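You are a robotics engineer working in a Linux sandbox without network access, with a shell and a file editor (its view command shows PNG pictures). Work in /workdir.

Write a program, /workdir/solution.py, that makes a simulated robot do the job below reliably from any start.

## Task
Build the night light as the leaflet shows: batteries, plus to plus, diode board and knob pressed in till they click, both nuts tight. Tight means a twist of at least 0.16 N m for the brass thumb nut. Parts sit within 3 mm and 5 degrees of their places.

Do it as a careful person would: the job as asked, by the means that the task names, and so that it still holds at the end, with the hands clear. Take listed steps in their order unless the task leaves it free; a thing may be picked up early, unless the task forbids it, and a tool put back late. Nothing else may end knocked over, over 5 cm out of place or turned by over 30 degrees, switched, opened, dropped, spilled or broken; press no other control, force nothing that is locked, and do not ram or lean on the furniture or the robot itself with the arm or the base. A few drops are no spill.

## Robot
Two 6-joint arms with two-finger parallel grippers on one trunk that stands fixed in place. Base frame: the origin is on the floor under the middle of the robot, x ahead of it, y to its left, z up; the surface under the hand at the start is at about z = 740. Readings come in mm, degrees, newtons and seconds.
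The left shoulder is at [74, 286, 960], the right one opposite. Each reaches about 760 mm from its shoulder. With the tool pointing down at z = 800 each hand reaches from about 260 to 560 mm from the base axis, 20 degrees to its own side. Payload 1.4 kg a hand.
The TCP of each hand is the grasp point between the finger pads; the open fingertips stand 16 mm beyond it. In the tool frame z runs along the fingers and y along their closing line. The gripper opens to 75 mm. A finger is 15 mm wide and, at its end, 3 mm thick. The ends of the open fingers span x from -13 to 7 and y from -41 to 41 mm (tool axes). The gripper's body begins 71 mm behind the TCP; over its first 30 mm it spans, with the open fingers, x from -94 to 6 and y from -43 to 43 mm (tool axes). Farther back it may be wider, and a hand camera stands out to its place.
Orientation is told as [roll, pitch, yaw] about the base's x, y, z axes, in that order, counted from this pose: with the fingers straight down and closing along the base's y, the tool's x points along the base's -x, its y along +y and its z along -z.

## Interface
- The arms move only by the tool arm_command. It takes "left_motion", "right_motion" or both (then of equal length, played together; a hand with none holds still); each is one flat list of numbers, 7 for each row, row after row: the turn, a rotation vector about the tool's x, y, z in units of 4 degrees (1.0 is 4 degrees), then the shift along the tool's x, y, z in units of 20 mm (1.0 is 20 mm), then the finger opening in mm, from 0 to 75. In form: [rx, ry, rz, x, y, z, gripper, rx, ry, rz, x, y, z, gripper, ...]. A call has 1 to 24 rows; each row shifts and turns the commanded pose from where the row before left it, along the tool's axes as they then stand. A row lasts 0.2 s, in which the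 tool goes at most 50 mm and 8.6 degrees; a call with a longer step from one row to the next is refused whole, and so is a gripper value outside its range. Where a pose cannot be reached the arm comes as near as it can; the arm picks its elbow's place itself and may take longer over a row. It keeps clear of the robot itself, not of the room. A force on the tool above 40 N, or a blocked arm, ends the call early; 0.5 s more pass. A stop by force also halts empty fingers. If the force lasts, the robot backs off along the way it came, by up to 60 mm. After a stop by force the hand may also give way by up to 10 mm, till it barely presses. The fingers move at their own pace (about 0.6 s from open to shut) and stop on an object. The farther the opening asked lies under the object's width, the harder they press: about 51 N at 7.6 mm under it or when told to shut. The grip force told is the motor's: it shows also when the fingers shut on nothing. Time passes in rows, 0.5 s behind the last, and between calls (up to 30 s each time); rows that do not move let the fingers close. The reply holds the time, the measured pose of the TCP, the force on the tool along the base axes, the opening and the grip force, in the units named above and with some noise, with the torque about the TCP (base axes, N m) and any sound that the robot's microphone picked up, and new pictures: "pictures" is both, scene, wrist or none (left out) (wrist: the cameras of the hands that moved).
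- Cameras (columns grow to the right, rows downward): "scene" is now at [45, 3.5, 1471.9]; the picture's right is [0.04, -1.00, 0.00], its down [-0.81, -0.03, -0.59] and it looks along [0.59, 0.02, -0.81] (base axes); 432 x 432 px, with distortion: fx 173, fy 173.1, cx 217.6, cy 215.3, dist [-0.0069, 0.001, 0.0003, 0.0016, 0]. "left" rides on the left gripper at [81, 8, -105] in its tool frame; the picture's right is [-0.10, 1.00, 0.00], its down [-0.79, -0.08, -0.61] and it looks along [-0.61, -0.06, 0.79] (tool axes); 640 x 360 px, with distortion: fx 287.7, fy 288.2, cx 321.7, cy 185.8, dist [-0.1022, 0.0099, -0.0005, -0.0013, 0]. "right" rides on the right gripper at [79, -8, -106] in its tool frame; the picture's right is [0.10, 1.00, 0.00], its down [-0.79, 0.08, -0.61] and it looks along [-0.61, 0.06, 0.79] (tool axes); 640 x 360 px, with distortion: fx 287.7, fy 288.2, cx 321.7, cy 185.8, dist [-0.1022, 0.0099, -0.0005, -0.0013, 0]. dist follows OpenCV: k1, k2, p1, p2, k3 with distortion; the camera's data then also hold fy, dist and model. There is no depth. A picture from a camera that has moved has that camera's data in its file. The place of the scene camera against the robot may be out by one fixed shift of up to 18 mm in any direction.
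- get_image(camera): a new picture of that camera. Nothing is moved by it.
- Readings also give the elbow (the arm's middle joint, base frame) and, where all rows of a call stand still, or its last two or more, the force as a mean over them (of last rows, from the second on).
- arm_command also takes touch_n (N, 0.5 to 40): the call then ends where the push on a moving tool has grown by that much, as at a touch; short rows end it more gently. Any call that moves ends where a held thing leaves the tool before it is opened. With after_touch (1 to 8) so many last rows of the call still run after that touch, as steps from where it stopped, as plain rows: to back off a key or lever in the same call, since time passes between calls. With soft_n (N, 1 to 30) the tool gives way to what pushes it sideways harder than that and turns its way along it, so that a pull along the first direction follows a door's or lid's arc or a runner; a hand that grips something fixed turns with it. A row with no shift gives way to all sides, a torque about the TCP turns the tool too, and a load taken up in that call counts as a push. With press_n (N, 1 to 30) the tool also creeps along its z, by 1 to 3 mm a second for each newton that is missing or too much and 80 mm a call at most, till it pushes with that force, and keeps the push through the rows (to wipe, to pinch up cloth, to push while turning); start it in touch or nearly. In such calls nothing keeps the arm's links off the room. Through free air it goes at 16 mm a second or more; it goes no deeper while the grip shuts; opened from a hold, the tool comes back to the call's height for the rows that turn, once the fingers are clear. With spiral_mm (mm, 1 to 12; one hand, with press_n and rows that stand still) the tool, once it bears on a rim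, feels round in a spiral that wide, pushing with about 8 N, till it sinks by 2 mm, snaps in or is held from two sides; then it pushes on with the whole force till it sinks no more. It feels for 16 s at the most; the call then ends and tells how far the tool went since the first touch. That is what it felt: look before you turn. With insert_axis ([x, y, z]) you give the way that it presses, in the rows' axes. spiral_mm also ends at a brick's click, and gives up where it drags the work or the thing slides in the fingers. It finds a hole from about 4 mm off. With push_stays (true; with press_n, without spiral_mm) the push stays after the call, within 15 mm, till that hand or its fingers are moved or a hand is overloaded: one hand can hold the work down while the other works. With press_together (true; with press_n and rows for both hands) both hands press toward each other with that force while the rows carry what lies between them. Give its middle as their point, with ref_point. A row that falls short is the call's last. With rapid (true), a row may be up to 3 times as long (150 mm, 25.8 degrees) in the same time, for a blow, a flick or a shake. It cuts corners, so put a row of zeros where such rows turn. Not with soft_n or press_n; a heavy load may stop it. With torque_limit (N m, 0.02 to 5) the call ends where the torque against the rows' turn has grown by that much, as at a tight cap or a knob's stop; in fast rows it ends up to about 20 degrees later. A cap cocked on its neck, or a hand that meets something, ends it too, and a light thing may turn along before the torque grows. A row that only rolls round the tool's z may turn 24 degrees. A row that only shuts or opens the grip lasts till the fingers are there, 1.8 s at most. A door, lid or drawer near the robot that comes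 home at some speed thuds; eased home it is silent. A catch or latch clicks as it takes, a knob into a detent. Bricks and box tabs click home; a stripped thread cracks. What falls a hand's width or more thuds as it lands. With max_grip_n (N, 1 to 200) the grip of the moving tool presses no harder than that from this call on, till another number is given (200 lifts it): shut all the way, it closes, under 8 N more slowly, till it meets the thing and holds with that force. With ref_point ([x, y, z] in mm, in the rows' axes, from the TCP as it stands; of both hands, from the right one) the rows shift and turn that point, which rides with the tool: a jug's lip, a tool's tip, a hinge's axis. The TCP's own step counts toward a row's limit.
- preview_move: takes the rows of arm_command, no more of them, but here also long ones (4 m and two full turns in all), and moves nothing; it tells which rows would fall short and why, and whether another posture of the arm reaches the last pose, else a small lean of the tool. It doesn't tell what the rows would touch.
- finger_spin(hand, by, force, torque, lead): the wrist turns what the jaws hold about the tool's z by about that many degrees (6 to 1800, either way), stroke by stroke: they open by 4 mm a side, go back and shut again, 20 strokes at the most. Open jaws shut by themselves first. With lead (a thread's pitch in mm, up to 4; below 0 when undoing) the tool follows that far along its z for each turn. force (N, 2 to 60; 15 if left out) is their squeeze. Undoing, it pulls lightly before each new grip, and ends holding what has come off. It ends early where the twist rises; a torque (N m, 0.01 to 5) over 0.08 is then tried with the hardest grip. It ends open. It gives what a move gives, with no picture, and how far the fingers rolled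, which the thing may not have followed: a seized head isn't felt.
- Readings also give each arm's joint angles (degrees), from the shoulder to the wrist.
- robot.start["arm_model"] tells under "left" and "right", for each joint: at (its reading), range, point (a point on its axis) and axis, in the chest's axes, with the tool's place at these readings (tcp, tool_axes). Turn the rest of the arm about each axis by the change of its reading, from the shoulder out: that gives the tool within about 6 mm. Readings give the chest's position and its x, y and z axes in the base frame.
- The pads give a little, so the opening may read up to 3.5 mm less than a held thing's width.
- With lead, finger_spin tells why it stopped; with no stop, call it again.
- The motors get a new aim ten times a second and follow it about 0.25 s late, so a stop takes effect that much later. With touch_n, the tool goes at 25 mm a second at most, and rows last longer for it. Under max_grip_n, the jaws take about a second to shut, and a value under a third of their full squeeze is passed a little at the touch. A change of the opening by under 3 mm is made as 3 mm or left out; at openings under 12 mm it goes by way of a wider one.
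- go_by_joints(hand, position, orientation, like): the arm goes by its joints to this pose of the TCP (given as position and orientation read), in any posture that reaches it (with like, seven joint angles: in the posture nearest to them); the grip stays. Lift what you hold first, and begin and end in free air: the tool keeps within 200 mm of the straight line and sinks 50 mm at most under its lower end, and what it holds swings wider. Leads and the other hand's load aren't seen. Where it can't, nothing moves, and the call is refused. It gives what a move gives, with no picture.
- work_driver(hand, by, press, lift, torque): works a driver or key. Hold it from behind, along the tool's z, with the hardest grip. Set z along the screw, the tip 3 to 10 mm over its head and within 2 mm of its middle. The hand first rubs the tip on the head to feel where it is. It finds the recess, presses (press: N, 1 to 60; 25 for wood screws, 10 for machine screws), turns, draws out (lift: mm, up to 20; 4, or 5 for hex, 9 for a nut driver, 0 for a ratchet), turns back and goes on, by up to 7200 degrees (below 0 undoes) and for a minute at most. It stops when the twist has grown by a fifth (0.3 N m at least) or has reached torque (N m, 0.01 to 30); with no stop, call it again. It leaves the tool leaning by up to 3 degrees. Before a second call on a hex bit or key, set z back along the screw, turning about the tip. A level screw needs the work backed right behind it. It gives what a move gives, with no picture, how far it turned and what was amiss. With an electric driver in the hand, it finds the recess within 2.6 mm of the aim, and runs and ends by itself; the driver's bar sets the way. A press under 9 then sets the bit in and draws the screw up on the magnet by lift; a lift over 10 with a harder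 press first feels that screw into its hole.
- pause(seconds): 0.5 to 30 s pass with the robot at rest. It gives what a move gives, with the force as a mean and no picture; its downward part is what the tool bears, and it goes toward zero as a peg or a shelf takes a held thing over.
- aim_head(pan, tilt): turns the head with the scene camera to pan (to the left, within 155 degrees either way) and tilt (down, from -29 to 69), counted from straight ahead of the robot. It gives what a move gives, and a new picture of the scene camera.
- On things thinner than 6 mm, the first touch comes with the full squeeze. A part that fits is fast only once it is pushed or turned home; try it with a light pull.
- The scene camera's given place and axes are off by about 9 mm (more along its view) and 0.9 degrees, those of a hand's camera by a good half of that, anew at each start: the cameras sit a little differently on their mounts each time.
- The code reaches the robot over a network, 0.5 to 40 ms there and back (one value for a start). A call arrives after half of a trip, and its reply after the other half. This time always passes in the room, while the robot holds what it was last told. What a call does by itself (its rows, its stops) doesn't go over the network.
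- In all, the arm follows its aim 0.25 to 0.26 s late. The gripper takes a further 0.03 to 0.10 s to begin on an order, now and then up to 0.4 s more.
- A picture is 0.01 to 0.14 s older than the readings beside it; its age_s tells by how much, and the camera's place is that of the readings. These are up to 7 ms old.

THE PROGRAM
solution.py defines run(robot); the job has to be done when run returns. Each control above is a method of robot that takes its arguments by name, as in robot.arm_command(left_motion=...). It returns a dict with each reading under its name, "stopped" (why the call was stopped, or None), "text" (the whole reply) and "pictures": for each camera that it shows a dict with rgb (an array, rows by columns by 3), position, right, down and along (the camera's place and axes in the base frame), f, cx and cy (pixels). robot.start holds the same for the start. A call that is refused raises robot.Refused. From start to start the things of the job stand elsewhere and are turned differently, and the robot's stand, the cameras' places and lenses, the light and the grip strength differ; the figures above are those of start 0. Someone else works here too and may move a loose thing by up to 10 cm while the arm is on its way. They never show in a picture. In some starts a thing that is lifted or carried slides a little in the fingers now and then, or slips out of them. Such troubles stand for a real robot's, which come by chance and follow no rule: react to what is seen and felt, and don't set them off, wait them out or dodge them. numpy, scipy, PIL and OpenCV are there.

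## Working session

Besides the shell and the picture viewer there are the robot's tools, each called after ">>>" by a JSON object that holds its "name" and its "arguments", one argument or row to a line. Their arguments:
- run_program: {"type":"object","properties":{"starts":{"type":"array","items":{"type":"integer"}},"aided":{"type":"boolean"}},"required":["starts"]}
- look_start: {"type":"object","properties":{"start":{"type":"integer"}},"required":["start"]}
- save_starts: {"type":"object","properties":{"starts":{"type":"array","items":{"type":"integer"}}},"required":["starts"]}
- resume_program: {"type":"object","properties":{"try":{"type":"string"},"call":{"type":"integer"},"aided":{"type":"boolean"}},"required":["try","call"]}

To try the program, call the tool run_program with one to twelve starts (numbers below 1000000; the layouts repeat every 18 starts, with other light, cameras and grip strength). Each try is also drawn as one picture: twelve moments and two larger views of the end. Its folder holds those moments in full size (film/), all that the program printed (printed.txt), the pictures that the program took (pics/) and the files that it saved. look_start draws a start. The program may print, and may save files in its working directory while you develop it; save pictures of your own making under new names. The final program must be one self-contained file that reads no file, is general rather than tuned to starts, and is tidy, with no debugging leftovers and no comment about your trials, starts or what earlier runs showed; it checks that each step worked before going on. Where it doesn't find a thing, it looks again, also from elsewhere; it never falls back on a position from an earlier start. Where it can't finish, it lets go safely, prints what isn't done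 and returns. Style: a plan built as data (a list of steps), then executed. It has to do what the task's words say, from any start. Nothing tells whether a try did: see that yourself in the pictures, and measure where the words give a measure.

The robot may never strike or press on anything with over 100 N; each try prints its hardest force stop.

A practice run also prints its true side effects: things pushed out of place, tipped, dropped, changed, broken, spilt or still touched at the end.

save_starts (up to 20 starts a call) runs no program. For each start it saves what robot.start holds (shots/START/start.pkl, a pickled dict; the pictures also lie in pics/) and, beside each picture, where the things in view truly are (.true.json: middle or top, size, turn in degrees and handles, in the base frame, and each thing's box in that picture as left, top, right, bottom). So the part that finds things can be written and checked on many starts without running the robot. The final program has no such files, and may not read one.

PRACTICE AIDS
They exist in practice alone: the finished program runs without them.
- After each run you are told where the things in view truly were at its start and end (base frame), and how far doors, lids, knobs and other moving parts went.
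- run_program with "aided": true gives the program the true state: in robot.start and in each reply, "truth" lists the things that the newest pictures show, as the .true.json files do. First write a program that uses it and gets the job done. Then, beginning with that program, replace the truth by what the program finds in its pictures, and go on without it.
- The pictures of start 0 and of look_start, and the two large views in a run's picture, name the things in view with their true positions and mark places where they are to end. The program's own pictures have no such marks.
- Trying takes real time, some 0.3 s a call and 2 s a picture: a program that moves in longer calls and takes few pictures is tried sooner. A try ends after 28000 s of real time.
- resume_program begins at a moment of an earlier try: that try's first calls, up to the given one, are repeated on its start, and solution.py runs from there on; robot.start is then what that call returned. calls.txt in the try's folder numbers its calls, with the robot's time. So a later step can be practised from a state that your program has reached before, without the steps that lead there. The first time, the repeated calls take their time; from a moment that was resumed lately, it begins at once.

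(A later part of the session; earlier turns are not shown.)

```bash
cd /workdir; cat src/m3_parts.py src/m7_search.py
```

```text
# ------------------------------------------------------------------- parts
# Every part has its origin in the middle of its underside, with x along its
# length; a battery has it in its centre, with x toward the plus end.

FEET, BASE_WEIGHT = 3.0, 7.0
SLATE_TOP, DECK, LAYER = 7.75, 14.55, 10.0
POST_X, POST_TOP, SHAFT_X, SHAFT_TOP = 104.0, 52.0, -24.0, 55.0
SLOT_X, SLOT_PITCH = 40.0, 16.0
CLIP_X, CLIP_Y, CLIP_FLOOR = -62.0, 11.5, 18.2
RAIL_TOP = 16.0
PLATE, WINDOW = rounded(117, 29, 10.3), inward(rounded(92, 23.1))


class Kind:
    """What one sort of thing looks like, the boxes that it fills, and the axis about which it is round.

    If it is boxy, the boxes also tell which of its own edges it hides.
    """

    def __init__(self, name, shapes, solids, spins=None, boxy=True):
        self.name, self.shapes, self.solids, self.spins = name, shapes, np.array(solids), spins
        self.boxy = boxy and spins is None
        self.low, self.high = self.solids[:, 0].min(0), self.solids[:, 1].max(0)
        self.corners = np.array(list(itertools.product(*zip(self.low, self.high))))

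    def edges(self, eye):
        return np.concatenate([shape(eye) for shape in self.shapes])


def post_holes():
    return [mark(circle(3.05, (x, 0), 1.5), LAYER, DARK) for x in (-POST_X, POST_X)]


def slots(z):
    return [mark(rounded(40, 1.95, 0, (SLOT_X, y), 2.5), z, DARK) for y in (-SLOT_PITCH, 0, SLOT_PITCH)]


def ring_solids(bottom, top):
    return ([box((-92, 92), ys, (bottom, top)) for ys in ((-29, -23), (23, 29))]
            + [box(xs, (-29, 29), (bottom, top)) for xs in ((-117, -92), (92, 117))])


def base_kind(layers, wired=True):
    """The base with so many of its three layers on it, and with the diode board or without."""
    top = DECK + layers * LAYER
    shapes = [prism(rounded(125, 45), -0.4, SLATE_TOP, DARK)]
    shapes += [mark(stroke(1.1, 1.6, (x, -37)), 8.5, LIGHT) for x in (-24, -13, -9, -4.1, 3.1, 9.5, 20.6, 24.6, 29.5)]
    shapes += [[mark(PLATE, top, WALNUT)],
               [mark(PLATE, top, WALNUT), brink(WINDOW, top, LIGHT)],
               [prism(rim, top - LAYER, top, WHITE) for rim in (PLATE, WINDOW)],
               [mark(PLATE, top, WOOD), *slots(top), brink(PLATE, top - LAYER, DARK, 0.3), brink(PLATE, top - 2 * LAYER, LIGHT, 0.3)]][layers]
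    solids = [box((-125, 125), (-45, 45), (-FEET, SLATE_TOP)), box((-28, -20), (-4, 4), (DECK, SHAFT_TOP)),
              box((-117, 117), (-29, 29), (SLATE_TOP, top if layers == 3 else DECK))]
    solids += [box((x - 3, x + 3), (-3, 3), (DECK, POST_TOP)) for x in (-POST_X, POST_X)]
    if layers < 3:
        shapes += [prism(rounded(6.5, 6.5, 0, (SHAFT_X - 0.4, 0), 2), DECK, 27.2, GREEN)]
        solids += [box((-31, -17), (-7, 7), (DECK, 27))]
        solids += [box((x - 1, x + 1), (y - 5, y + 5), (DECK, 28.5)) for x in (-89, -35) for y in (-CLIP_Y, CLIP_Y)]
        solids += [box((-67, -57), (y - 2, y + 2), (DECK, 32)) for y in (-20.5, -2.2, 2.2, 20.5)]
        solids += ring_solids(DECK, top) if layers else [box((x - 2, x + 2), (-2, 2), (DECK, 23)) for x in (SLOT_X - 35, SLOT_X + 35)]
    if wired and layers < 3:
        shapes += [turned(at(SLOT_X, 0, DECK), DIODE.edges)]
        solids += list(DIODE.solids + (SLOT_X, 0, DECK))
    for y in () if layers else (-CLIP_Y, CLIP_Y):
        shapes += [mark(rounded(3.9, 1.3, 0, (-79, y), 2), DECK, LIGHT), mark(stroke(1.2, 2.5, (-45, y + 0.6), 2), DECK, LIGHT),
                   mark(stroke(3.5, 0.3, (-45, y + 0.6), 2), DECK, LIGHT), prism(stroke(8, 5, (CLIP_X, y), 5), DECK, CLIP_FLOOR, GREY)]
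    return Kind("base", shapes, solids)


def frame_kind(name, wall, face=None):
    shapes = [prism(rim, 0, LAYER, wall, face) for rim in (PLATE, WINDOW)] + [brink(rim, LAYER, LIGHT) for rim in (PLATE, WINDOW) if face]
    return Kind(name, shapes + post_holes(), ring_solids(0, LAYER))


def top_kind():
    shapes = [mark(PLATE, LAYER, WOOD), mark(circle(4.3, (SHAFT_X, 0), 1.5), LAYER, DARK)]
    return Kind("top plate", shapes + slots(LAYER) + post_holes(), [box((-117, 117), (-29, 29), (0, LAYER))])


def diode_kind():
    lamps = [mark(rounded(2.2, 2.2, 0, (x, y), 4), 10.6, YELLOW) for x in (-32, -16, 0, 16, 32) for y in (-16, 0, 16)]
    return Kind("diode board", lamps + [mark(rounded(48, 21, 3.5), 10, WHITE)], [box((-48, 48), (-21, 21), (0, 10))])


def battery_kind():
    lying = ry(90)

    def rim(x, colour, way, on_skyline):
        """The arc of the mantle at x, with the colour on its side against the way."""
        ring = flat_edges(circle(7, step=1.5), 0, colour)
        radial = ring[:, 6:9] @ lying[:3, :3].T
        edges = np.c_[radial * 6.75 + (x, 0, 0), np.cross((1, 0, 0), radial), np.tile((way, 0, 0), (len(ring), 1)), ring[:, 9:]]

        def seen(eye):
            facing = (unit(eye - edges[:, :3]) * radial).sum(1)
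            if on_skyline and (eye[0] - x) * way > 0:
                return np.c_[edges[:, :6], radial, edges[:, 9:]][facing < -0.35]
            return edges[facing > 0.35]
        return seen
    shapes = [rod((-24, 0, 0), (8, 0, 0), 6.85, BLUE), rod((11, 0, 0), (23, 0, 0), 7.2, WHITE),
              rim(-25, BLUE, -1, True), rim(9.7, BLUE, 1, False), rim(23.8, WHITE, 1, True)]
    return Kind("battery", shapes, [box((-25, 25), (-7, 7), (-7, 7))], spins=0)


def round_kind(name, radius, bottom, top, colour):
    shapes = [prism(circle(radius, step=1.0), bottom, top, colour), rod((0, 0, bottom + 1), (0, 0, top - 1), radius + 0.1, colour)]
    return Kind(name, shapes, [box((-radius, radius), (-radius, radius), (0, 14))], spins=2)


def pane_kind(name, colour, half_outline):
    """A pane stands in its x-z plane; the outline runs up its +x side from the shoulder."""
    corners = [(0, 0), (39, 0), (39, 18), *half_outline]
    faces = turned(rx(90), prism(polygon(corners + [(-x, z) for x, z in corners[-2::-1]]), -2, 2, colour))
    ends, rim = flat_edges(stroke(46, 1.2, (0, 0), 4), 18, colour), polygon(half_outline, 1)[0]

    def seen(eye):
        edges = np.r_[faces(eye), ends]
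        x, y, z = (edges[:, :3] + np.multiply.outer(np.arange(-89, 90, 2), unit(eye - edges[:, :3]))).T
        top = np.interp(abs(x), *np.transpose(half_outline[:0:-1]), right=0)
        return edges[~((abs(y) < 1.9) & (z < top - 0.5) & (z > np.where(abs(x) < 38.5, 0.5, 18.5))).any(1)]
    levels = np.r_[18, np.linspace(half_outline[1][1], half_outline[-1][1], 7)]
    slabs = [(rim[rim[:, 1] > low + 2, 0].max(), (low, high)) for low, high in itertools.pairwise(levels)]
    return Kind(name, [seen], [box((-half, half), (-2, 2), zs) for half, zs in [(39, (0, 18)), *slabs]], boxy=False)


TOP, DIODE, BATTERY = top_kind(), diode_kind(), battery_kind()
WALNUT_FRAME = frame_kind("walnut frame", DARK, RUSSET)
WHITE_FRAME = frame_kind("white frame", WHITE)
LAYERS = [WALNUT_FRAME, WHITE_FRAME, TOP]
# The base takes on a new look with each of these parts.
BASE, GROWTH = base_kind(0, False), dict(zip([DIODE, *LAYERS], map(base_kind, range(4))))
STAGES = [BASE, *GROWTH.values()]
NUT = round_kind("nut", 11.55, 3.7, 13.4, BRASS)
KNOB = round_kind("knob", 9.65, -0.6, 13.1, DARK)
SUN = [(27 * np.cos(a * RAD), 32 + 27 * np.sin(a * RAD)) for a in range(0, 91, 10)]
ORANGE_PANE = pane_kind("orange pane", AMBER, [(46, 18), (46, 31)] + SUN)
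GREEN_PANE = pane_kind("green pane", LEAF, [(46, 18), (46, 46.5), (33, 78), (21, 52), (0, 94)])
BLUE_PANE = pane_kind("blue pane", AZURE, [(46, 18), (46, 82), (32, 104), (22, 94), (0, 128)])
PANES = [ORANGE_PANE, GREEN_PANE, BLUE_PANE]
PANE_BOARD = Kind("pane board",
                  [mark(polygon([(-135, -8), (-135, -122)], 4), 6, WALNUT), mark(polygon([(-127, -130), (127, -130)], 4), 6, WALNUT),
                   mark(polygon([(135, -122), (135, -8)], 4), 6, WALNUT), mark(polygon([(135, 8), (135, 122)], 4), 20, WALNUT),
                   mark(polygon([(127, 130), (-127, 130)], 4), 20, WALNUT), mark(polygon([(-135, 122), (-135, 8)], 4), 20, WALNUT),
                   brink(polygon([(-127, 0), (127, 0)], 4), 20, LIGHT)],
                  [box((-135, 135), (-130, 130), (0, 6)), box((-135, 135), (0, 130), (0, 20))]
                  + [box((-99, -79), (y - 1.5, y + 1.5), (0, 10)) for y in (-40, -60, -90, -110)])
FRAME_BOARD = Kind("frame board", [mark(rounded(135, 130, 8, step=4), 6, WALNUT)],
                   [box((-135, 135), (-130, 130), (0, 6))] + [box((x - 5, x + 5), (-126, 126), (0, RAIL_TOP)) for x in (-96, 96)])


# --------------------------------------------------------------- searching

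SEARCH_X, SEARCH_Y, CELL, TILE = np.arange(0, 900, 2.0), np.arange(-840, 840, 2.0), 2.0, 60
PANE_SLOTS = [at(x, y, 6) for x in (-66, 62) for y in (20, 95)]
IN_SLOT = np.array([0.5, 0.5, 0.3, 0.4, 0.4, 0.3])
BOARDS = [PANE_BOARD, FRAME_BOARD]
FLAT_KINDS = STAGES + BOARDS
MISTAKEN_TURNS = {**dict.fromkeys(STAGES, (0, 180)), PANE_BOARD: (0, 90, 180, 270), FRAME_BOARD: (0, 90)}


def edge_maps(view, height, colours, pool):
    """For each colour and each of 16 outward directions, how well the top view shows such an edge."""
    grid = np.stack(np.meshgrid(SEARCH_X, SEARCH_Y, [height], indexing="ij"), -1)[:, :, 0]
    eye, pixels = view.source.camera[:3, 3], view.pixels(grid)
    seen = (sample(view.free, pixels) > 0) & view.shows(pixels) & (np.linalg.norm(grid - eye, axis=2) < 1.7 * (eye[2] - height))
    top, maps = sample(view.smooth, pixels), []
    for colour in colours:
        slopes = [cv2.Sobel(top @ colour.astype(np.float32), cv2.CV_32F, dx, 1 - dx, scale=1 / 8) for dx in (0, 1)]
        for angle in np.arange(16) * np.pi / 8:
            c, s = np.float32(np.cos(angle)), np.float32(np.sin(angle))
            fall = np.maximum(-c * slopes[0] - s * slopes[1] - abs(c * slopes[1] - s * slopes[0]), 0)
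            fall = cv2.dilate(fall / (fall + 5) * seen, np.ones((2 * pool + 1,) * 2))
            maps.append(np.where(seen, fall, np.float32(0.25))[::pool, ::pool])
    return np.array(maps), seen[::pool, ::pool]


def sightings(view, kind, level):
    """Scores and poses at which a kind of thing, lying flat on a level, matches the picture."""
    size = np.linalg.norm(kind.high[:2])
    pool = 1 + (size > 80) + (size > 150)
    cell, height, eye = CELL * pool, level + min(kind.high[2] - kind.low[2], 16) / 2, view.source.camera[:3, 3]
    colours = np.unique(np.concatenate([kind.edges(np.array([x, 0, 300])) for x in (-300, 300)])[:, 9:], axis=0)
    maps, seen = edge_maps(view, height, colours, pool)
    pad = int(size / cell) + 12
    maps, found = np.pad(maps, ((0, 0), (pad, pad + TILE), (pad, pad + TILE)), constant_values=0.25), []
    near = cv2.dilate(seen.astype(np.uint8), np.ones((pad // 2,) * 2))
    for i, j in itertools.product(range(int(160 / cell), int(760 / cell), TILE), range(0, seen.shape[1], TILE)):
        if not near[i:i + TILE, j:j + TILE].any():
            continue
        corner = np.array([SEARCH_X[0] + i * cell, SEARCH_Y[0] + j * cell])
        middle, yaws, scores = corner + TILE * cell / 2, range(0, 1 if kind.spins == 2 else 360, 4 if size > 40 else 10), []
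        for yaw in yaws:
            T = at(*middle, level - kind.low[2], yaw)
            edges = kind.edges(moved(inverse(T), eye))
            edges = edges[np.linspace(0, len(edges) - 1, 70).astype(int)]
            points, outward = moved(T, edges[:, :3]), edges[:, 6:9] @ T[:3, :3].T
            points = eye + (points - eye) * ((height - eye[2]) / (points[:, 2:] - eye[2]))
            cells = ((points[:, :2] - middle) / cell).round().astype(int).clip(-pad, pad) + (pad + i, pad + j)
            layers = 16 * (edges[:, 9:] @ colours.T).argmax(1) + np.round(np.arctan2(outward[:, 1], outward[:, 0]) * 8 / np.pi) % 16
            scores.append(sum(maps[k, a:a + TILE, b:b + TILE] for k, (a, b) in zip(layers.astype(int), cells)) / len(edges))
        best, turns = np.max(scores, 0), np.argmax(scores, 0)
        for a, b in np.argwhere((best == cv2.dilate(best, np.ones((11, 11)))) & (best > 0.36)):
            found.append((best[a, b], at(*(corner + cell * np.array([a, b])), level - kind.low[2], yaws[turns[a, b]])))
    return [(score, T) for score, T in found if kind.spins != 2 or brassy(view, T) == (kind is NUT)]


def brassy(view, T):
    """Whether a round part at T has the colour of brass."""
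    colours = sample(view.smooth, view.pixels(moved(T, flat_edges(circle(6.5), 9, DARK)[None, :, :3])))
    return np.median(colours @ (0.4, 0, -1)) > 10


def underside(kind):
    """Points of a kind of thing on which it may rest."""
    if kind.spins == 2:
        points = circle(kind.high[0])[0]
    else:
        spans = [[np.linspace(a, b, int((b - a) / 3) + 2) for a, b in zip(low[:2], high[:2])]
                 for low, high in kind.solids if low[2] == kind.low[2]]
        points = np.array([p for span in spans for p in itertools.product(*span)])
    return np.c_[points * (1, 0.1 if kind.spins == 0 else 1), np.full(len(points), kind.low[2])]


def heights(points, things):
    """The height of the table, or of the things on it, under points."""
    out = np.full(len(points), TABLE_Z)
    for thing in things:
        if thing.known:
            local = moved(inverse(thing.pose), points)[:, None, :2]
            solids = thing.kind.solids
            inside = ((local > solids[:, 0, :2]) & (local < solids[:, 1, :2])).all(2)
            out = np.maximum(out, np.where(inside, solids[:, 1, 2] + thing.position[2], 0).max(1))
    return out


def rests(kind, T, supports):
    """The poses in which a thing may have come to rest at about T, each with its errors."""
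    middle, points = (kind.low + kind.high) / 2, underside(kind)
    centre = moved(T, middle)
    flat = at(*centre[:2], heights(centre[None], [] if kind in FLAT_KINDS else supports)[0] - kind.low[2], yaw_of(T))
    if kind in FLAT_KINDS:
        return [(flat, (5, 5, 0.1, 0.05, 0.05, 3))]
    floor, planes, found = heights(moved(flat, points), supports), [], []
    if kind not in LAYERS:
        planes, found = [np.array([0, 0, flat[2, 3] + kind.low[2]])], [(flat, (4, 4, 0.3, 0.2, 0.2, 3))]
    for lean in ((0, 0), (3, 0), (-3, 0), (0, 3), (0, -3)):
        plane = linprog((*lean, 1), -np.c_[points[:, :2], np.ones(len(points))], -floor,
                        bounds=[(-0.8, 0.8), (0, 0) if kind.spins == 0 else (-0.8, 0.8), (None, None)]).x
        if all(abs((plane - other) * (1, 1, 0.03)).max() > 0.05 for other in planes):
            planes.append(plane)
    for slope_x, slope_y, height in planes:
        rest = flat @ ry(-np.arctan(slope_x) / RAD) @ rx(np.arctan(slope_y) / RAD)
        rest[:3, 3] = np.r_[centre[:2] - rest[:2, :3] @ middle, height - kind.low[2]]
        loose = min(0.2 + tilt_of(rest) / 8, 1)
        found.append((rest, (4, 4, 0.3 + 1.5 * loose, 0.2 + 4 * loose, 0.2 + 4 * loose, 3)))
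    return found


class Search:
    """Finds things in a series of pictures."""

    def __init__(self, belief, things):
        self.belief, self.things, self.shots, self.matches = belief, things, [], {}
        self.base, self.board = (next(thing for thing in things if thing.kind in kinds) for kinds in (STAGES, [PANE_BOARD]))

    def add(self, view):
        self.shots.append((view, view.source.reply, view.source.lag))

    def find_all(self, wanted, arms):
        """Looks for several things, and leaves the arms' models at their present readings."""
        lags = [arm.lag for arm in arms]
        for thing in wanted:
            thing.forget()
        for thing in wanted:
            self.find(thing)
        for arm, lag in zip(arms, lags):
            arm.take_reading(arm.reply)
            arm.lag = lag

    def recall(self, index):
        """Puts the arm's model back to where a picture was taken."""
        view, reply, lag = self.shots[index]
        view.source.take_reading(reply)
        view.source.lag = lag
        return view

    def guesses(self, kind, atop):
        """The best matches on free ground or atop other parts, grouped by their places, each with the picture that it comes from."""
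        level = TABLE_Z + (0 if kind in FLAT_KINDS else 11 if kind in LAYERS else 4)
        if atop:
            level = TABLE_Z + FEET + DECK + LAYER * max(STAGES.index(self.base.kind) - 1, 0) + 6
        if (kind, atop) not in self.matches:
            self.matches[kind, atop] = [(score, T, index) for index in range(len(self.shots))
                                        for score, T in sightings(self.recall(index), kind, level)]
        known = [thing for thing in self.things if thing.known and thing.holder is None]
        boards = [thing for thing in known if thing.kind in BOARDS]
        taken = [thing for thing in known if kind in FLAT_KINDS or thing not in boards and thing.kind not in PANES]
        rear, groups = max([board.position[0] + 220 for board in boards], default=np.inf), []
        for match in sorted(self.matches[kind, atop], key=lambda match: -match[0])[:300]:
            place = match[1][:3, 3]
            near = [group for group in groups if np.linalg.norm(group[0][1][:3, 3] - place) < 8 + np.linalg.norm(kind.high[:2]) / 8]
            if near:
                near[0].append(match)
            elif place[0] < rear and (heights(place[None], taken)[0] > TABLE_Z) == atop:
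                groups.append([match])
        return sorted(groups, key=lambda group: -group[0][0] - 0.2 * sum(max(match[0] - 0.5, 0) for match in group))

    def suppose(self, thing, T, sigma, first=None, sighted=None):
        """Puts a thing at T, or where it was sighted in one picture, and follows it through the pictures.

        Gives the number of edge samples that match, and the number of those that do not.
        """
        thing.put(T, sigma, self.board if thing.kind in PANES else None)
        if first is not None:
            view = self.recall(first)
            thing.loosen((40, 40, 0, 0, 0, 8) if thing.kind in FLAT_KINDS else (20, 20, 3, 6, 6, 8))
            relative = inverse(view.source.camera) @ sighted
            sight = np.r_[inverse(relative)[:3, 3] / 6, np.zeros(6)]
            near = 2 + np.linalg.norm(thing.kind.high[:2]) / 50
            doubt = np.diag(np.r_[near, near, near, 90, 90, 4, 99, 99, 99] ** 2) + np.outer(sight, sight)
            view.accept(thing, Fit(relative, view.source.lens.copy(), np.linalg.inv(doubt), np.zeros(9), 0, 0, 0))
        tally, shown = np.zeros(2), [self.recall(index).prominence(thing) for index in range(len(self.shots))]
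        for count, index in enumerate(sorted(np.flatnonzero(shown), key=lambda index: (index != first, -shown[index]))):
            view = self.recall(index)
            found = view.fit(thing)
            if found and found.surprise < 5 and found.share > 0.5:
                view.accept(thing, found)
                tally += found.count, found.count / found.share - found.count
            elif found:
                tally[1] += found.count / max(found.share, 0.1)
            if count > 1 and tally[1] > 2 * tally[0]:
                break
        return tally

    def weigh(self, thing, options):
        """For each option of suppose: the tally, the option and the pose that it leads to."""
        outcomes = []
        for option in options:
            with self.belief.supposing():
                outcomes.append((self.suppose(thing, *option), option, thing.pose))
            note(f"      try {to_twist(option[0])} -> {to_twist(outcomes[-1][2])} {outcomes[-1][0]}")  # dbg
        return outcomes

    def candidates(self, thing, atop):
        """Outcomes for ever more of the places where a thing may be."""
        kind = thing.kind
        if kind in PANES:
            taken = [other.position for other in self.things if other.known and other.kind in PANES]
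            places = [self.board.pose @ slot for slot in PANE_SLOTS if self.board.known]
            yield self.weigh(thing, [(T, IN_SLOT) for T in places if all(np.linalg.norm(T[:3, 3] - p) > 20 for p in taken)])
            return
        supports = [other for other in self.things if other.kind in BOARDS or atop and other.holder in (None, self.base)]
        groups, turns = self.guesses(kind, atop), MISTAKEN_TURNS.get(kind, (0,))
        for place, rank in sorted(itertools.product(range(5), range(3)), key=lambda pair: pair[0] + 1.5 * pair[1]):
            for _, T, index in groups[place][rank:rank + 1] if place < len(groups) else []:
                sighted = self.weigh(thing, [(*rest, index, T @ rz(turn)) for turn in turns for rest in rests(kind, T @ rz(turn), supports)[:2]])
                tally, _, T = max(sighted, key=merit)
                if tally[0] > tally[1]:
                    rested = self.weigh(thing, [rest for turn in turns for rest in rests(kind, T @ rz(turn), supports)])
                    uneven = np.ptp(heights(moved(T, underside(kind) * 1.3), supports)) > 0
                    yield rested + [(tally * (0.95, 1), *rest) for tally, *rest in sighted if uneven]

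    def find(self, thing):
        """Looks for a thing in all pictures; it is known afterwards if it is there. One that was seen before may have fallen onto another."""
        best, twins = (np.zeros(2), None, None), [other.position for other in self.things if other.known and other.kind is thing.kind]
        apart = 2 * thing.kind.high[1] - 2
        fallen = thing.position.any() and thing.kind not in FLAT_KINDS + PANES
        for outcomes in itertools.chain(self.candidates(thing, False), self.candidates(thing, True) if fallen else []):
            best = max([best, *(outcome for outcome in outcomes if all(np.linalg.norm((outcome[2][:3, 3] - p)[:2]) > apart for p in twins))], key=merit)
            if best[0][0] > 3.5 * best[0][1] + 60:
                break
        if best[0][0] > 1.8 * best[0][1] + 15:
            self.suppose(thing, *best[1])
        note(f"  found {thing.name} {thing.known} {to_twist(thing.pose)} {best[0]}")  # dbg
        self.tally = best[0]  # dbg


def merit(outcome):
    return outcome[0] @ (1, -1)
```

```bash
cd /workdir; cat src/m6_planner.py
```

```text
# ---------------------------------------------------------------- planning

TIP = np.array([1.5, 0.0, 16.3])
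RELAY_COST = 7.0
# How far the pane board is drawn when a pane stands beyond the reach of an upright hand.
DRAW = np.array([-40.0, 0.0, 0.0])
STEADY_ELBOW = 33.0
# How far each finger may stand off a part on the way in, and what a narrow gap costs.
GAPS = np.array([(8, 0), (5, 1), (3.2, 3)])


def wall_kind(front, corners):
    """The space in which the leaflet may stand: behind a front line, except round the corners of things."""
    steps = [(corners[abs(corners[:, 1] - y) < 130, 0].max(initial=front), (y - 50, y + 50)) for y in range(-700, 701, 100)]
    return Kind("leaflet", [], [box((x + back, 1100), ys, (0, top)) for x, ys in steps for back, top in ((25, 60), (60, 400))])


def hand_spheres(opening):
    """Centres and radii of spheres that cover the hand, in the tool's frame."""
    spheres = []
    for z, back, thick in ((14.8, -3, 3), (9, -8, 4.2), (1, -15, 5.5), (-10, -25, 7.5), (-22, -36, 11), (-36, -50, 17)):
        radius = thick / 2
        for x in np.linspace(7 - radius, back + radius * 0.4, int((7 - back) / (thick + 1)) + 2):
            spheres += [(x, way * (opening / 2 + radius), z, radius) for way in (1, -1)]
    wide = max(50, opening / 2 + 28) - 17
    spheres += [(x, y, -66, 19) for x in (-82, -58, -34, -10) for y in np.linspace(-wide, wide, 5)]
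    spheres += [(x, y, z, 8) for x in (-90, -1) for y in np.linspace(-42, 42, 7) for z in (-58, -76)]
    spheres += [(-44, 0, z, 32) for z in (-100, -130)] + [(-44, 0, -180, 52), (80, 0, -107, 28), (30, 0, -118, 14)]
    return np.array(spheres)


def load_spheres(solids, in_tool, pitch=12):
    """Spheres that cover the boxes of a held part, in the tool's frame."""
    spheres = []
    for low, high in solids:
        radius = min(high - low) / 2
        ticks = [np.linspace(a + radius, b - radius, int((b - a - 2 * radius) / pitch + 0.99) + 1) for a, b in zip(low, high)]
        spheres += [(*moved(in_tool, p), radius) for p in itertools.product(*ticks)]
    return np.array(spheres)


def clearance(tools, spheres, things, table=True):
    """For each tool pose, the least gap between the spheres and the things or the table."""
    tools = np.reshape(tools, (-1, 4, 4))
    centres = spheres[:, :3] @ tools[:, :3, :3].transpose(0, 2, 1) + tools[:, None, :3, 3]
    gaps = centres[..., 2] - TABLE_Z if table else np.full(centres.shape[:2], 99.0)
    for thing in things:
        if thing.known:
            local = moved(inverse(thing.pose), centres)
            solids = thing.kind.solids
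            near = np.maximum(thing.kind.low - local, local - thing.kind.high).max(-1) < spheres[:, 3] + 30
            outside = np.maximum(solids[:, 0] - local[near][:, None], local[near][:, None] - solids[:, 1])
            gap = np.linalg.norm(np.maximum(outside, 0), axis=-1) + np.minimum(outside.max(-1), 0)
            gaps[near] = np.minimum(gaps[near], gap.min(-1, initial=99))
    return np.minimum((gaps - spheres[:, 3]).min(1), 30)


def between(start, goal, step=1.0):
    """Joint angles from one posture to another, about 30 mm or 7 degrees times step apart."""
    count = int((abs(goal - start) / (3.5, 4, 5, 6, 7, 7.5)).max() / step) + 1
    return np.linspace(start, goal, count + 1)[1:]


def raised(sign, joints, height, back=0):
    """A posture with the tool so much higher and farther back; it is drawn back more and tipped outward if need be."""
    tool = chain(sign, joints)[0]
    outward = unit((tool[:3, 3] - shoulder(sign)) * (1, 1, 0))
    for effort in range(12):
        T = shifted(tool, (0, 0, height) - outward * (back + 8 * effort))
        T[:3, :3] = pose(turn=np.cross(outward, (0, 0, 2.5 * effort)))[:3, :3] @ T[:3, :3]
        q = joints_for(sign, T)
        if joint_room(q) > 4:
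            return q
    return joints


def lifts(sign, joints):
    """Postures over a posture, each with about its distance: raised, drawn back, or swung up about the shoulder."""
    ways = ((30, 0), (70, 0), (120, 0), (180, 0), (120, 70), (160, 130))
    swung = [(9 * angle, joints - (0, angle, 0, 0, 0, 0)) for angle in (7, 13, 20)]
    return ([(0, joints)] + [(sum(way), raised(sign, joints, *way)) for way in ways]
            + [(height, q) for height, q in swung if q[1] > JOINT_LOW[1]])


def route(arm, goal, things):
    """A path of true joint angles to the goal that keeps the hand and its load clear."""
    spheres = hand_spheres(max(arm.opening, arm.grip))
    if arm.load:
        spheres = np.r_[spheres, load_spheres(arm.load.kind.solids, arm.load.local)]
        things = [thing for thing in things if arm.load not in (thing, thing.holder)]
    start = arm.joints
    ends = arm.chain(np.array([start, goal]))[0]
    end_gaps = clearance(ends, spheres, things)

    def spare(a, b):
        """By how much a leg exceeds the gap wanted, which grows with the distance from both ends."""
        path = between(a, b, 0.5)
        tools = arm.chain(path)[0]
        wanted = np.minimum(end_gaps - 2 + 0.2 * np.linalg.norm(tools[:, None, :3, 3] - ends[:, :3, 3], axis=2), 25).min(1)
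        gaps, stand = clearance(tools, spheres, things), stand_gap(arm.sign, path - arm.bias(arm.motors), 8)
        return min((gaps - wanted).min(), 7 * (gaps - np.minimum(wanted, 0)).min(), 5 * stand.min())
    ups, downs = ([(height, q, spare(end, q)) for height, q in lifts(arm.sign, end)] for end in (start, goal))
    best, corners = -15, None
    for (_, a, leaving), (_, b, arriving) in sorted(itertools.product(ups, downs), key=lambda pair: pair[0][0] + pair[1][0]):
        if best < min(leaving, arriving, 0) and (least := min(leaving, arriving, spare(a, b))) > best:
            best, corners = least, [start, a, b, goal]
    if not corners:
        raise Trouble(f"there is no free way for the {arm.side} arm")
    legs = [(a, b) for a, b in itertools.pairwise(corners) if abs(a - b).max() > 0.01] or [(start, goal)]
    return np.concatenate([between(a, b, 0.8 if arm.load else 1.0) for a, b in legs])


class Grasp:
    """A pose of the tool in a part's frame, with the part's width between the pads.

    The part is drawn out upward, or along the fingers if slanted. Only exact grasps serve to seat it.
    """

    def __init__(self, tip, yaw, tilt, width, cost=0.0, lean=0.0, exact=True, slanted=False):
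        lifted = np.add(tip, (0, 0, 5.4 * abs(np.sin(tilt * RAD))))
        self.square = at(*lifted, yaw) @ DOWN @ ry(tilt) @ pose(-TIP)
        self.tool = at(*lifted, yaw) @ rx(lean) @ DOWN @ ry(tilt) @ pose(-TIP)
        self.away = -self.tool[:3, 2] if slanted else UP
        self.width, self.exact, self.lean = width, exact, lean
        self.cost = cost + abs(tilt) / 12 + (tilt / 30) ** 2 + abs(lean) / 2

    def bearing(self, point):
        """The angle from the fingers' direction at which the hand's camera sees a point of the part."""
        x, _, z = moved(inverse(self.tool), point) - (80, 0, -105)
        return np.arctan2(-x, z) / RAD


@functools.cache
def grasps_for(kind, fine=False):
    """The ways in which a kind of part may be taken; for round parts in tight corners there are finer steps."""
    sides, tilts = (0, 180), (0, -10, 10, -20, 20, -30, 30, -40, 40)
    if kind in STAGES:
        return [Grasp((x, 0, SLATE_TOP + 1), yaw, tilt, 58, abs(x) / 10) for x in (0, -15, 15) for yaw in sides for tilt in tilts]
    if kind in LAYERS:
        grasps = [Grasp((x, 0, 2), yaw, tilt, 58, abs(x) / 40)
                  for x in (0, -40, 40, -55, 55, -70, 70, -85, 85, -100, 100) for yaw in sides for tilt in tilts]
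        for grasp in grasps:
            bearing = min((grasp.bearing((x, 0, LAYER)) for x in (-POST_X, POST_X)), key=lambda angle: abs(angle - 28))
            grasp.exact = 9 < bearing < 51 and abs(grasp.tool[0, 3]) < 95
            grasp.cost += 2.5 * (bearing > 35)
            if kind is TOP:
                # The plate hides the base, but for the end that the camera sees beyond it.
                grasp.cost += 0.4 * max(11 - min(grasp.bearing((x, 0, -45)) for x in (-125, 125)), 0)
        grasps += [Grasp((x, 0, 2), yaw, tilt, 58, 2 + abs(x) / 20, lean, exact=False)
                   for x in (0, -50, 50) for yaw in sides for tilt in tilts[:5] for lean in (-9, 9)]
        if kind is not TOP:
            grasps += [Grasp((x, y, 2), yaw, tilt, 25, 4 + abs(y) / 10, exact=False, slanted=True)
                       for x in (-104.5, 104.5) for y in (0, -12, 12) for yaw in (-90, 90) for tilt in tilts + (-50, 50)]
        return grasps
    if kind is DIODE:
        return [Grasp((x, 0, 2.5), yaw, tilt, 42, abs(x) / 10, exact=abs(x) < 20)
                for x in (0, -12, 12, -35, 35) for yaw in sides for tilt in tilts]
    if kind is BATTERY:
        return ([Grasp((x, 0, -3.5), yaw, tilt, 14, abs(x) / 20 + (abs(x) == 15), exact=abs(x) < 18)
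                 for x in (0, -13, 13, -15, 15, -20, 20) for yaw in sides for tilt in tilts]
                + [Grasp((0, 0, -4), yaw, tilt, 50, 1, exact=False) for yaw in (-90, 90) for tilt in tilts])
    if kind in (NUT, KNOB):
        height, width, steepest = (4, 23.5, 0) if kind is NUT else (2.5, 20, 20)
        ways = (range(0, 360, 6), range(-42, 43, 3), (0, -9, 9, -18, 18)) if fine else (range(0, 360, 15), tilts, (0,))
        return [Grasp((0, 0, height + abs(lean) / 4), yaw, tilt, width, 0, lean, abs(tilt) <= steepest and not lean, abs(tilt) > 15)
                for yaw, tilt, lean in itertools.product(*ways)]
    grasps = [Grasp((x, 0, 0.72 * kind.high[2] - 3), yaw, tilt, 4, abs(x) / 10) for x in (0, -8, 8) for yaw in sides for tilt in tilts]
    for grasp in grasps:
        grasp.cost += 0.5 * max(10 - min(grasp.bearing((x, 0, 18)) for x in (-46, 46)), 0)
    return grasps + [Grasp((0, 0, kind.high[2] - 15), yaw, tilt, 4, lean=lean, exact=False)
                     for yaw in sides for tilt in tilts[:5] for lean in (-5, 5, -9, 9, -13, 13, -18, 18)]


def approach(grasps, distance, placing=False):
    """For each grasp, the tool's pose in the part's frame at a distance along its way in."""
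    tools = np.array([grasp.square if placing else grasp.tool for grasp in grasps])
    return shifted(tools, distance * np.array([grasp.away for grasp in grasps]))


def reach_costs(arm, poses, grasps, placing, lift=28, seating=False):
    """For each pose of a part and each grasp, the cost of being near the arm's limits; infinite beyond them."""
    low, high = (np.reshape(poses, (-1, 1, 4, 4)) @ approach(grasps, distance, placing) for distance in (0, lift))
    room = np.minimum(arm.room(low, 50, STEADY_ELBOW) if seating else arm.room(low, 20 if placing else 10), arm.room(high))
    return np.where(room > 3, 0.3 * np.maximum(14 - room, 0), np.inf)


def nut_tool(place, yaws, height=0.0):
    """Tool poses that hold a nut at a height over its place, for places and yaws of any leading shape."""
    return place @ hinge((0, 0, height + 4.5), 2, np.asarray(yaws, float)) @ DOWN @ pose(-TIP)


def sweeps(arm, places, things=()):
    """For each place of a nut, the yaw from which the arm can turn it on, and by how many degrees."""
    yaws = np.arange(0, 360, 10)
    tools = nut_tool(places[:, None], yaws)
    free = arm.room(tools, 25, STEADY_ELBOW - 3) > 8
    if things:
        free &= clearance(tools, hand_spheres(44), things).reshape(free.shape) > 3
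    run, runs = np.zeros(len(places)), []
    for column in np.tile(free, 2).T:
        run = (run + 1) * column
        runs.append(run)
    return np.argmax(runs, 0) * 10.0, np.clip(np.max(runs, 0) - 1, 0, 22) * 10


def finger_room(part_pose, grasps, placing, gap, things, distances):
    """For each grasp, how far the hand stays from things at some distances along its way in, with a gap at each pad."""
    tools = part_pose @ np.stack([approach(grasps, distance, placing) for distance in distances], 1)
    openings, spare = np.minimum([grasp.width + 2 * gap for grasp in grasps], 75), np.zeros(len(grasps))
    for opening in set(openings):
        spare[openings == opening] = clearance(tools[openings == opening], hand_spheres(opening), things).reshape(-1, len(distances)).min(1)
    return spare


def crowding(part_pose, grasps, placing, gap, things):
    """For each grasp, the cost of the open hand being near things on its way in; infinite if it hits them."""
    spare = finger_room(part_pose, grasps, placing, gap, things, (2.5, 14, 28))
    return np.where(spare < -3, np.inf, np.maximum(3 - spare, 0) + 6 * np.maximum(0.5 - spare, 0))


class Move:
    """One carry: who takes a part how, how wide the fingers open for it, and where it goes."""

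    def __init__(self, arm, grasp, gap, goal, cost, final=True):
        self.arm, self.grasp, self.gap, self.goal, self.cost, self.final = arm, grasp, gap, goal, cost, final

    def likeness(self, grasp):
        """A cost for taking the part in much the same way again."""
        return 4.0 * np.exp(-(to_twist(inverse(self.grasp.tool) @ grasp.tool) ** 2).sum() / 25 ** 2)


class Planner:
    """Finds the carry that takes a part to one of its goals, or to a spot from which it can get there."""

    def __init__(self, arms, part, things, failures=()):
        self.arms, self.part = arms, part
        self.others = [thing for thing in things if thing is not part]
        self.around, self.failures = things if part.kind in STAGES else self.others, failures
        self.rate(grasps_for(part.kind))
        if part.kind.spins == 2 and self.taking.min() > 6:
            self.rate(grasps_for(part.kind, fine=True))
            self.rate(grasps_for(part.kind) + [self.grasps[g] for g in self.taking.min(0).argsort()[:40]])

    def rate(self, grasps):
        """Works out the costs by arm and grasp of taking the part, and how wide the fingers open for each grasp."""
        part, self.grasps = self.part, grasps
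        self.own, self.gaps = np.array([grasp.cost for grasp in grasps]), np.zeros(len(grasps))
        self.taking = np.array([reach_costs(arm, part.pose, grasps, False)[0] for arm in self.arms]) + self.own
        usable = np.flatnonzero(np.isfinite(self.taking).any(0))
        for chunk in np.array_split(usable, len(usable) // 500 + 1) if len(usable) else []:
            some = [grasps[g] for g in chunk]
            costs = [crowding(part.pose, some, False, gap, self.around) + extra for gap, extra in GAPS]
            shutting = np.clip(0.8 - finger_room(part.pose, some, False, 1, self.around, (0,)), 0, 1.5)
            self.taking[:, chunk] += np.min(costs, 0) + 6 * shutting
            self.gaps[chunk] = GAPS[np.argmin(costs, 0), 0]
        for failure in self.failures:
            self.taking[self.arms.index(failure.arm), usable] += [failure.likeness(grasps[g]) for g in usable]

    def reach(self, poses, lift=28, exact=False):
        """Costs by arm, pose and grasp of holding the part there."""
        usable = np.flatnonzero([grasp.exact or not exact for grasp in self.grasps])
        costs = np.full((len(self.arms), len(poses), len(self.grasps)), np.inf)
        for arm, table in zip(self.arms, costs):
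            table[:, usable] = reach_costs(arm, poses, [self.grasps[g] for g in usable], True, lift, exact)
        return costs

    def estimate(self, goals, lift=28):
        """For each goal, roughly the cost of getting the part there, be it in one carry or in two."""
        costs = self.reach(goals, lift, True) + self.turning(goals)
        later = min(self.taking.min(), 30)
        if self.part.kind in PANES:
            later = np.array([reach_costs(arm, shifted(self.part.pose, DRAW), self.grasps, False)[0] for arm in self.arms])
        return (costs + np.minimum(self.taking, self.own + RELAY_COST + later)[:, None]).min((0, 2))

    def turning(self, goals):
        """Costs by arm and goal of the strokes that a nut needs there."""
        if self.part.kind is not NUT:
            return 0
        spans = np.array([sweeps(arm, goals)[1] for arm in self.arms])[..., None]
        return np.where(spans >= 90, 1200 / np.maximum(spans, 1) - 5, np.inf)

    def placing(self, goals, lift):
        """Costs by arm, goal and grasp, with the clearance at the goals."""
        costs = self.reach(goals, lift, True) + self.turning(goals)
        for n, goal in enumerate(goals):
            usable = np.flatnonzero(np.isfinite(costs[:, n]).any(0))
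            if len(usable):
                costs[:, n, usable] += crowding(goal, [self.grasps[g] for g in usable], True, 2, self.others)
        return costs

    def move(self, costs, goals, final):
        a, n, g = np.unravel_index(costs.argmin(), costs.shape)
        return Move(self.arms[a], self.grasps[g], self.gaps[g], goals[n], costs[a, n, g], final)

    def plan(self, goals, lift, spots):
        """Spots is called for the poses in which the part could be laid down on the way."""
        placing = self.placing(goals, lift)
        best = self.move(self.taking[:, None] + placing, goals, True)
        if self.part.kind in PANES:
            if not np.isfinite(best.cost):
                best = self.move(self.taking[:, None], shifted(self.part.pose, DRAW)[None], False)
        elif best.cost > RELAY_COST:
            spots = spots()
            reach = self.reach(spots)
            first = self.taking[:, None] + reach
            second = np.minimum((reach + self.own + placing.min(1)[:, None]).min((0, 2)), 60)
            rest = second + np.linalg.norm(spots[:, :3, 3] - (self.part.position + goals[0][:3, 3]) / 2, axis=1) / 200 + RELAY_COST
            for n in (first.min((0, 2)) + rest).argsort()[:200]:
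                if not first[:, n].min() + rest[n] < best.cost:
                    break
                costs, cheapest = np.full_like(first[:, :1], np.inf), first[:, n].min(0).argsort()[:8]
                costs[:, 0, cheapest] = first[:, n, cheapest] + crowding(spots[n], [self.grasps[g] for g in cheapest], True, 5, self.others)
                best = min(best, self.move(costs + rest[n], spots[n:n + 1], False), key=lambda move: move.cost)
        if not np.isfinite(best.cost):
            raise Trouble(f"no arm can take the {self.part.name} to its place")
        return best
```

```bash
cd /workdir; for d in runs/029_* runs/030_* runs/032_* runs/033_* runs/034_*; do echo "$(basename $d): $(awk '/^== /{step=$2" "$3} /^  [a-z ]+: (left|right) cost/{n++; what=$0; sub(/:.*/,"",what)} /held thing left the tool/{ if ($0 ~ /TROUBLE/) printf "%s#%d ", what, n}' $d/notes.txt 2>/dev/null) | lifts $(grep -cE '^  [a-z ]+: (left|right) cost' $d/notes.txt 2>/dev/null)"; done
```

```text
029_start20:  | lifts 8
029_start22:  | lifts 6
029_start27:  | lifts 16
029_start89:  | lifts 9
030_start24:  | lifts 15
030_start32:   top plate#9   green pane#19  | lifts 19
032_start107:  | lifts 15
032_start31:   nut#10  | lifts 18
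032_start36:  | lifts 19
032_start38:  | lifts 6
032_start40:  | lifts 19
032_start43:   base#1   battery#3  | lifts 20
032_start45:  | lifts 17
032_start48:   diode board#4   diode board#5  | lifts 5
033_start36:  | lifts 10
033_start40:  | lifts 8
034_start19:   base#4   top plate#9   nut#13   nut#16  | lifts 18
034_start21:  | lifts 17
034_start23:  | lifts 7
034_start26:  | lifts 14
034_start28:  | lifts 19
034_start29:   nut#9  | lifts 12
034_start33:  | lifts 16
034_start34:  | lifts 17
034_start38:   diode board#6  | lifts 19
034_start40:   base#1  | lifts 20
034_start43:   nut#12   nut#13   nut#14  | lifts 15
034_start48:   diode board#5  | lifts 16
```

```bash
cd /workdir; for r in 032 034; do for d in runs/${r}_*; do echo "$(basename $d) first $(stat -c %y $d/pics/$(ls $d/pics | head -1) | cut -c12-19) sol $(stat -c %y $d/solution.py | cut -c12-19) notes $(stat -c %y $d/notes.txt | cut -c12-19) film $(stat -c %y $d/film.png | cut -c12-19) sim $(tail -1 $d/calls.txt | cut -c1-30)"; done; done; cat src/z_debug.py; cat tools/sm.sh
```

```text
032_start107 first 00:00:00 sol 11:31:00 notes 12:17:52 film 00:00:00 sim 1124 1696.3 s arm_command
032_start31 first 00:00:00 sol 11:30:59 notes 12:06:17 film 00:00:00 sim 690 1161.0 s arm_command
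032_start36 first 00:00:00 sol 11:31:01 notes 12:54:34 film 00:00:00 sim 2757 3274.4 s arm_command
032_start38 first 00:00:00 sol 11:30:19 notes 11:53:34 film 00:00:00 sim 266 606.3 s arm_command
032_start40 first 00:00:00 sol 11:31:01 notes 12:20:02 film 00:00:00 sim 1330 1867.7 s arm_command
032_start43 first 00:00:00 sol 11:30:20 notes 12:09:11 film 00:00:00 sim 940 1427.8 s arm_command
032_start45 first 00:00:00 sol 11:30:20 notes 12:03:40 film 00:00:00 sim 728 1174.2 s arm_command
032_start48 first 00:00:00 sol 11:30:20 notes 11:58:49 film 00:00:00 sim 393 962.9 s arm_command
034_start19 first 00:00:00 sol 13:51:52 notes 14:42:23 film 00:00:00 sim 822 1710.0 s arm_command
034_start21 first 00:00:00 sol 13:51:55 notes 14:39:42 film 00:00:00 sim 853 1385.9 s arm_command
034_start23 first 00:00:00 sol 13:51:56 notes 14:33:03 film 00:00:00 sim 637 1303.4 s arm_command
034_start26 first 00:00:00 sol 13:51:25 notes 14:31:03 film 00:00:00 sim 698 1104.2 s arm_command
034_start28 first 00:00:00 sol 13:50:57 notes 14:30:25 film 00:00:00 sim 716 1157.0 s arm_command
034_start29 first 00:00:00 sol 13:51:24 notes 14:35:19 film 00:00:00 sim 637 1296.5 s arm_command
034_start33 first 00:00:00 sol 13:51:50 notes 14:35:15 film 00:00:00 sim 764 1228.2 s arm_command
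034_start34 first 00:00:00 sol 13:51:20 notes 14:35:37 film 00:00:00 sim 744 1238.0 s arm_command
034_start38 first 00:00:00 sol 13:50:56 notes 14:52:57 film 00:00:00 sim 1102 1809.3 s arm_command
034_start40 first 00:00:00 sol 13:51:25 notes 14:41:52 film 00:00:00 sim 844 1533.6 s arm_command
034_start43 first 00:00:00 sol 13:50:54 notes 14:59:20 film 00:00:00 sim 1188 1861.1 s arm_command
034_start48 first 00:00:00 sol 13:50:57 notes 14:30:34 film 00:00:00 sim 637 1078.5 s arm_command


# ---- development only
import pickle as _pickle, traceback as _tb, re as _re, sys as _sys
np.set_printoptions(precision=2, suppress=True, linewidth=200)
CALLS = [0]
_notes = open('notes.txt', 'w')
def note(*a): print(*a, file=_notes, flush=True)
_FULL = {'base': 'night light base', 'white frame': 'white acrylic frame', 'top plate': 'slotted top plate', 'knob': 'dimmer knob', 'battery': 'blue battery', 'nut': 'brass thumb nut', 'orange pane': 'orange acrylic pane', 'green pane': 'green acrylic pane', 'blue pane': 'blue acrylic pane'}
def truth(b, a, part):
    if not b.robot.truth: return ''
    if not a.reply.get('pictures'): a.play([a.command], picture=True)
    T = b.robot.truth
    c = [t for t in T if t['name'] == _FULL.get(part.name, part.name)]; B = b.robot.true_base
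    if not c or B is None: return ''
    t = min(c, key=lambda t: np.linalg.norm(np.array(t['centre']) - part.position))
    return f"TRUE {moved(inverse(at(*B['centre'][:2], 743, B['yaw'])), t['centre'])} yaw {wrapped(t['yaw'] - B['yaw'])} tilt {t['tilt']} base {B['centre']} {B['yaw']}"
def sounds(a): return [l for l in a.reply['text'].split('\n') if not _re.match(r'(left|right|time|chest|head)', l)]
SNAPS = {}
def snapshot(b, left):
    who = [None, *b.arms, *b.things]; ix = lambda x: [i for i, w in enumerate(who) if w is x][0]
    arms = [{k: (ix(v) if k == 'load' else v and dict(vars(v)) if k == 'grasp' else {a: c for a, c in v.items() if a != 'pictures'} if k == 'reply' else v) for k, v in vars(a).items() if k not in ('robot', 'belief')} for a in b.arms]
    SNAPS[b.robot.n] = _pickle.dumps(dict(P=b.belief.P, arms=arms, left=left, table=b.table, drawn=b.drawn, fitted=[ix(t) for t in b.fitted], homes={ix(t): T for t, T in getattr(b, 'homes', {}).items()},
        stage=STAGES.index(b.base.kind), things=[(ix(t.holder), t.local, t.known) for t in b.things]))
def restore(robot, start, blob):
    S = _pickle.loads(blob); own, robot.start = robot.start, start; b = Bench(robot); robot.start = own; who = [None, *b.arms, *b.things]
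    b.belief.P[:] = S['P']; b.table = S['table']; b.drawn = S.get('drawn', b.drawn); b.fitted = {who[i] for i in S['fitted']}; b.homes = {who[i]: T for i, T in S['homes'].items()}; b.base.kind = STAGES[S['stage']]
    for a, d in zip(b.arms, S['arms']):
        vars(a).update(d); a.load = who[d['load']]
        if d['grasp']: a.grasp = Grasp.__new__(Grasp); vars(a.grasp).update(d['grasp'])
    for t, (h, T, k) in zip(b.things, S['things']): t.holder, t.local, t.known = who[h], T, k
    for t in b.all_of(*PANES):
        if t.holder is None and t.known: t.put(t.pose, IN_SLOT, b.board)
    if b.table: b.measure_table()
    return b, S['left']
def unpack(r): return dict(r, pictures={k: dict(p, rgb=cv2.imdecode(np.frombuffer(p['rgb'], np.uint8), 1)) for k, p in r['pictures'].items()})
class Recorder:
    def __init__(s, robot):
        s._r, s.start, s.Refused, s.log, s.truth, s.n, s.first, s.true_base = robot, robot.start, robot.Refused, [], [], 0, 0, None
        s._note('start', {}, robot.start)
    def _note(s, name, kw, r):
        c = {k: v for k, v in r.items() if k != 'pictures'}
        c['pictures'] = {k: dict(p, rgb=cv2.imencode('.png', p['rgb'], [cv2.IMWRITE_PNG_COMPRESSION, 1])[1].tobytes()) for k, p in (r.get('pictures') or {}).items()}
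        s.log.append((name, kw, c)); s.n = CALLS[0] = len(s.log) - 1
        if r.get('truth'):
            s.truth = r['truth']; s.true_base = ([t for t in s.truth if t['name'] == 'night light base'] or [s.true_base])[0]
    def __getattr__(s, name):
        def call(**kw):
            try: r = getattr(s._r, name)(**kw)
            except s.Refused as e:
                s.log.append((name, kw, str(e))); s.n += 1; raise
            s._note(name, kw, r)
            if r.get('time_s', 0) > CAP: raise RuntimeError('time cap')
            return r
        return call
import time as _time
_run = run
RESUME, START, CAP = None, [None], 2000
def resumed(rec):
    path, call, count = RESUME
    START[0], snaps = _pickle.load(open(path, 'rb'))
    bench, left = restore(rec, unpack(START[0]), snaps[call]); steps = list(PLAN)[-left:]
    while steps and count and execute(bench, steps): steps.pop(0); count -= 1
    snapshot(bench, len(steps))
    if count: withdraw(bench)
def run(robot):
    rec = Recorder(robot)
    try: resumed(rec) if RESUME else _run(rec)
    except Exception: note(_tb.format_exc()); print('EXC', _tb.format_exc()[-300:])
    finally: note('cpu', _time.process_time()); _pickle.dump(rec.log, open('log.pkl', 'wb')); _pickle.dump((START[0] or rec.log[0][2], SNAPS), open('snaps.pkl', 'wb'))
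#!/bin/bash
# sm.sh run : one line per step
for d in /workdir/runs/$1*; do echo "## $d"; python3 - $d/notes.txt <<'P'
import sys,re
cur=None
def out():
    if cur: print(cur['h'],'|',' '.join(cur['m']),'| lands',cur['l'],'strokes' if cur['s'] else '',cur['s'] or '','F' if cur['f'] else '',cur['f'] or '',cur['t'])
for l in open(sys.argv[1]):
    if l.startswith('=='): out(); m=re.match(r'== (\w+ ?\w*).* try (\d+) call (\d+) t (\d+)',l); cur=dict(h=f'{m[1]}#{m[2]} c{m[3]} t{m[4]}',m=[],l=0,s=0,f=0,t='')
    elif m:=re.match(r'  ([\w ]+): (left|right) cost ([\d.]+) final (\w)',l): cur['m'].append(('B:' if m[1]=='base' else '')+m[2][0]+str(round(float(m[3])))+('' if m[4]=='T' else '>'))
    elif 'landed' in l: cur['l']+=1
    elif 'stroke' in l: cur['s']+=1
    elif re.match(r"    \[\d+\w?\] .* False",l): cur['f']+=1
    elif l.startswith('TROUBLE') or l.startswith('Traceback') or 'Error' in l: cur['t']+=l.strip()[:110]
    elif l.startswith('cpu'): cur['t']+=' '+l[:8]
out()
P
done
```

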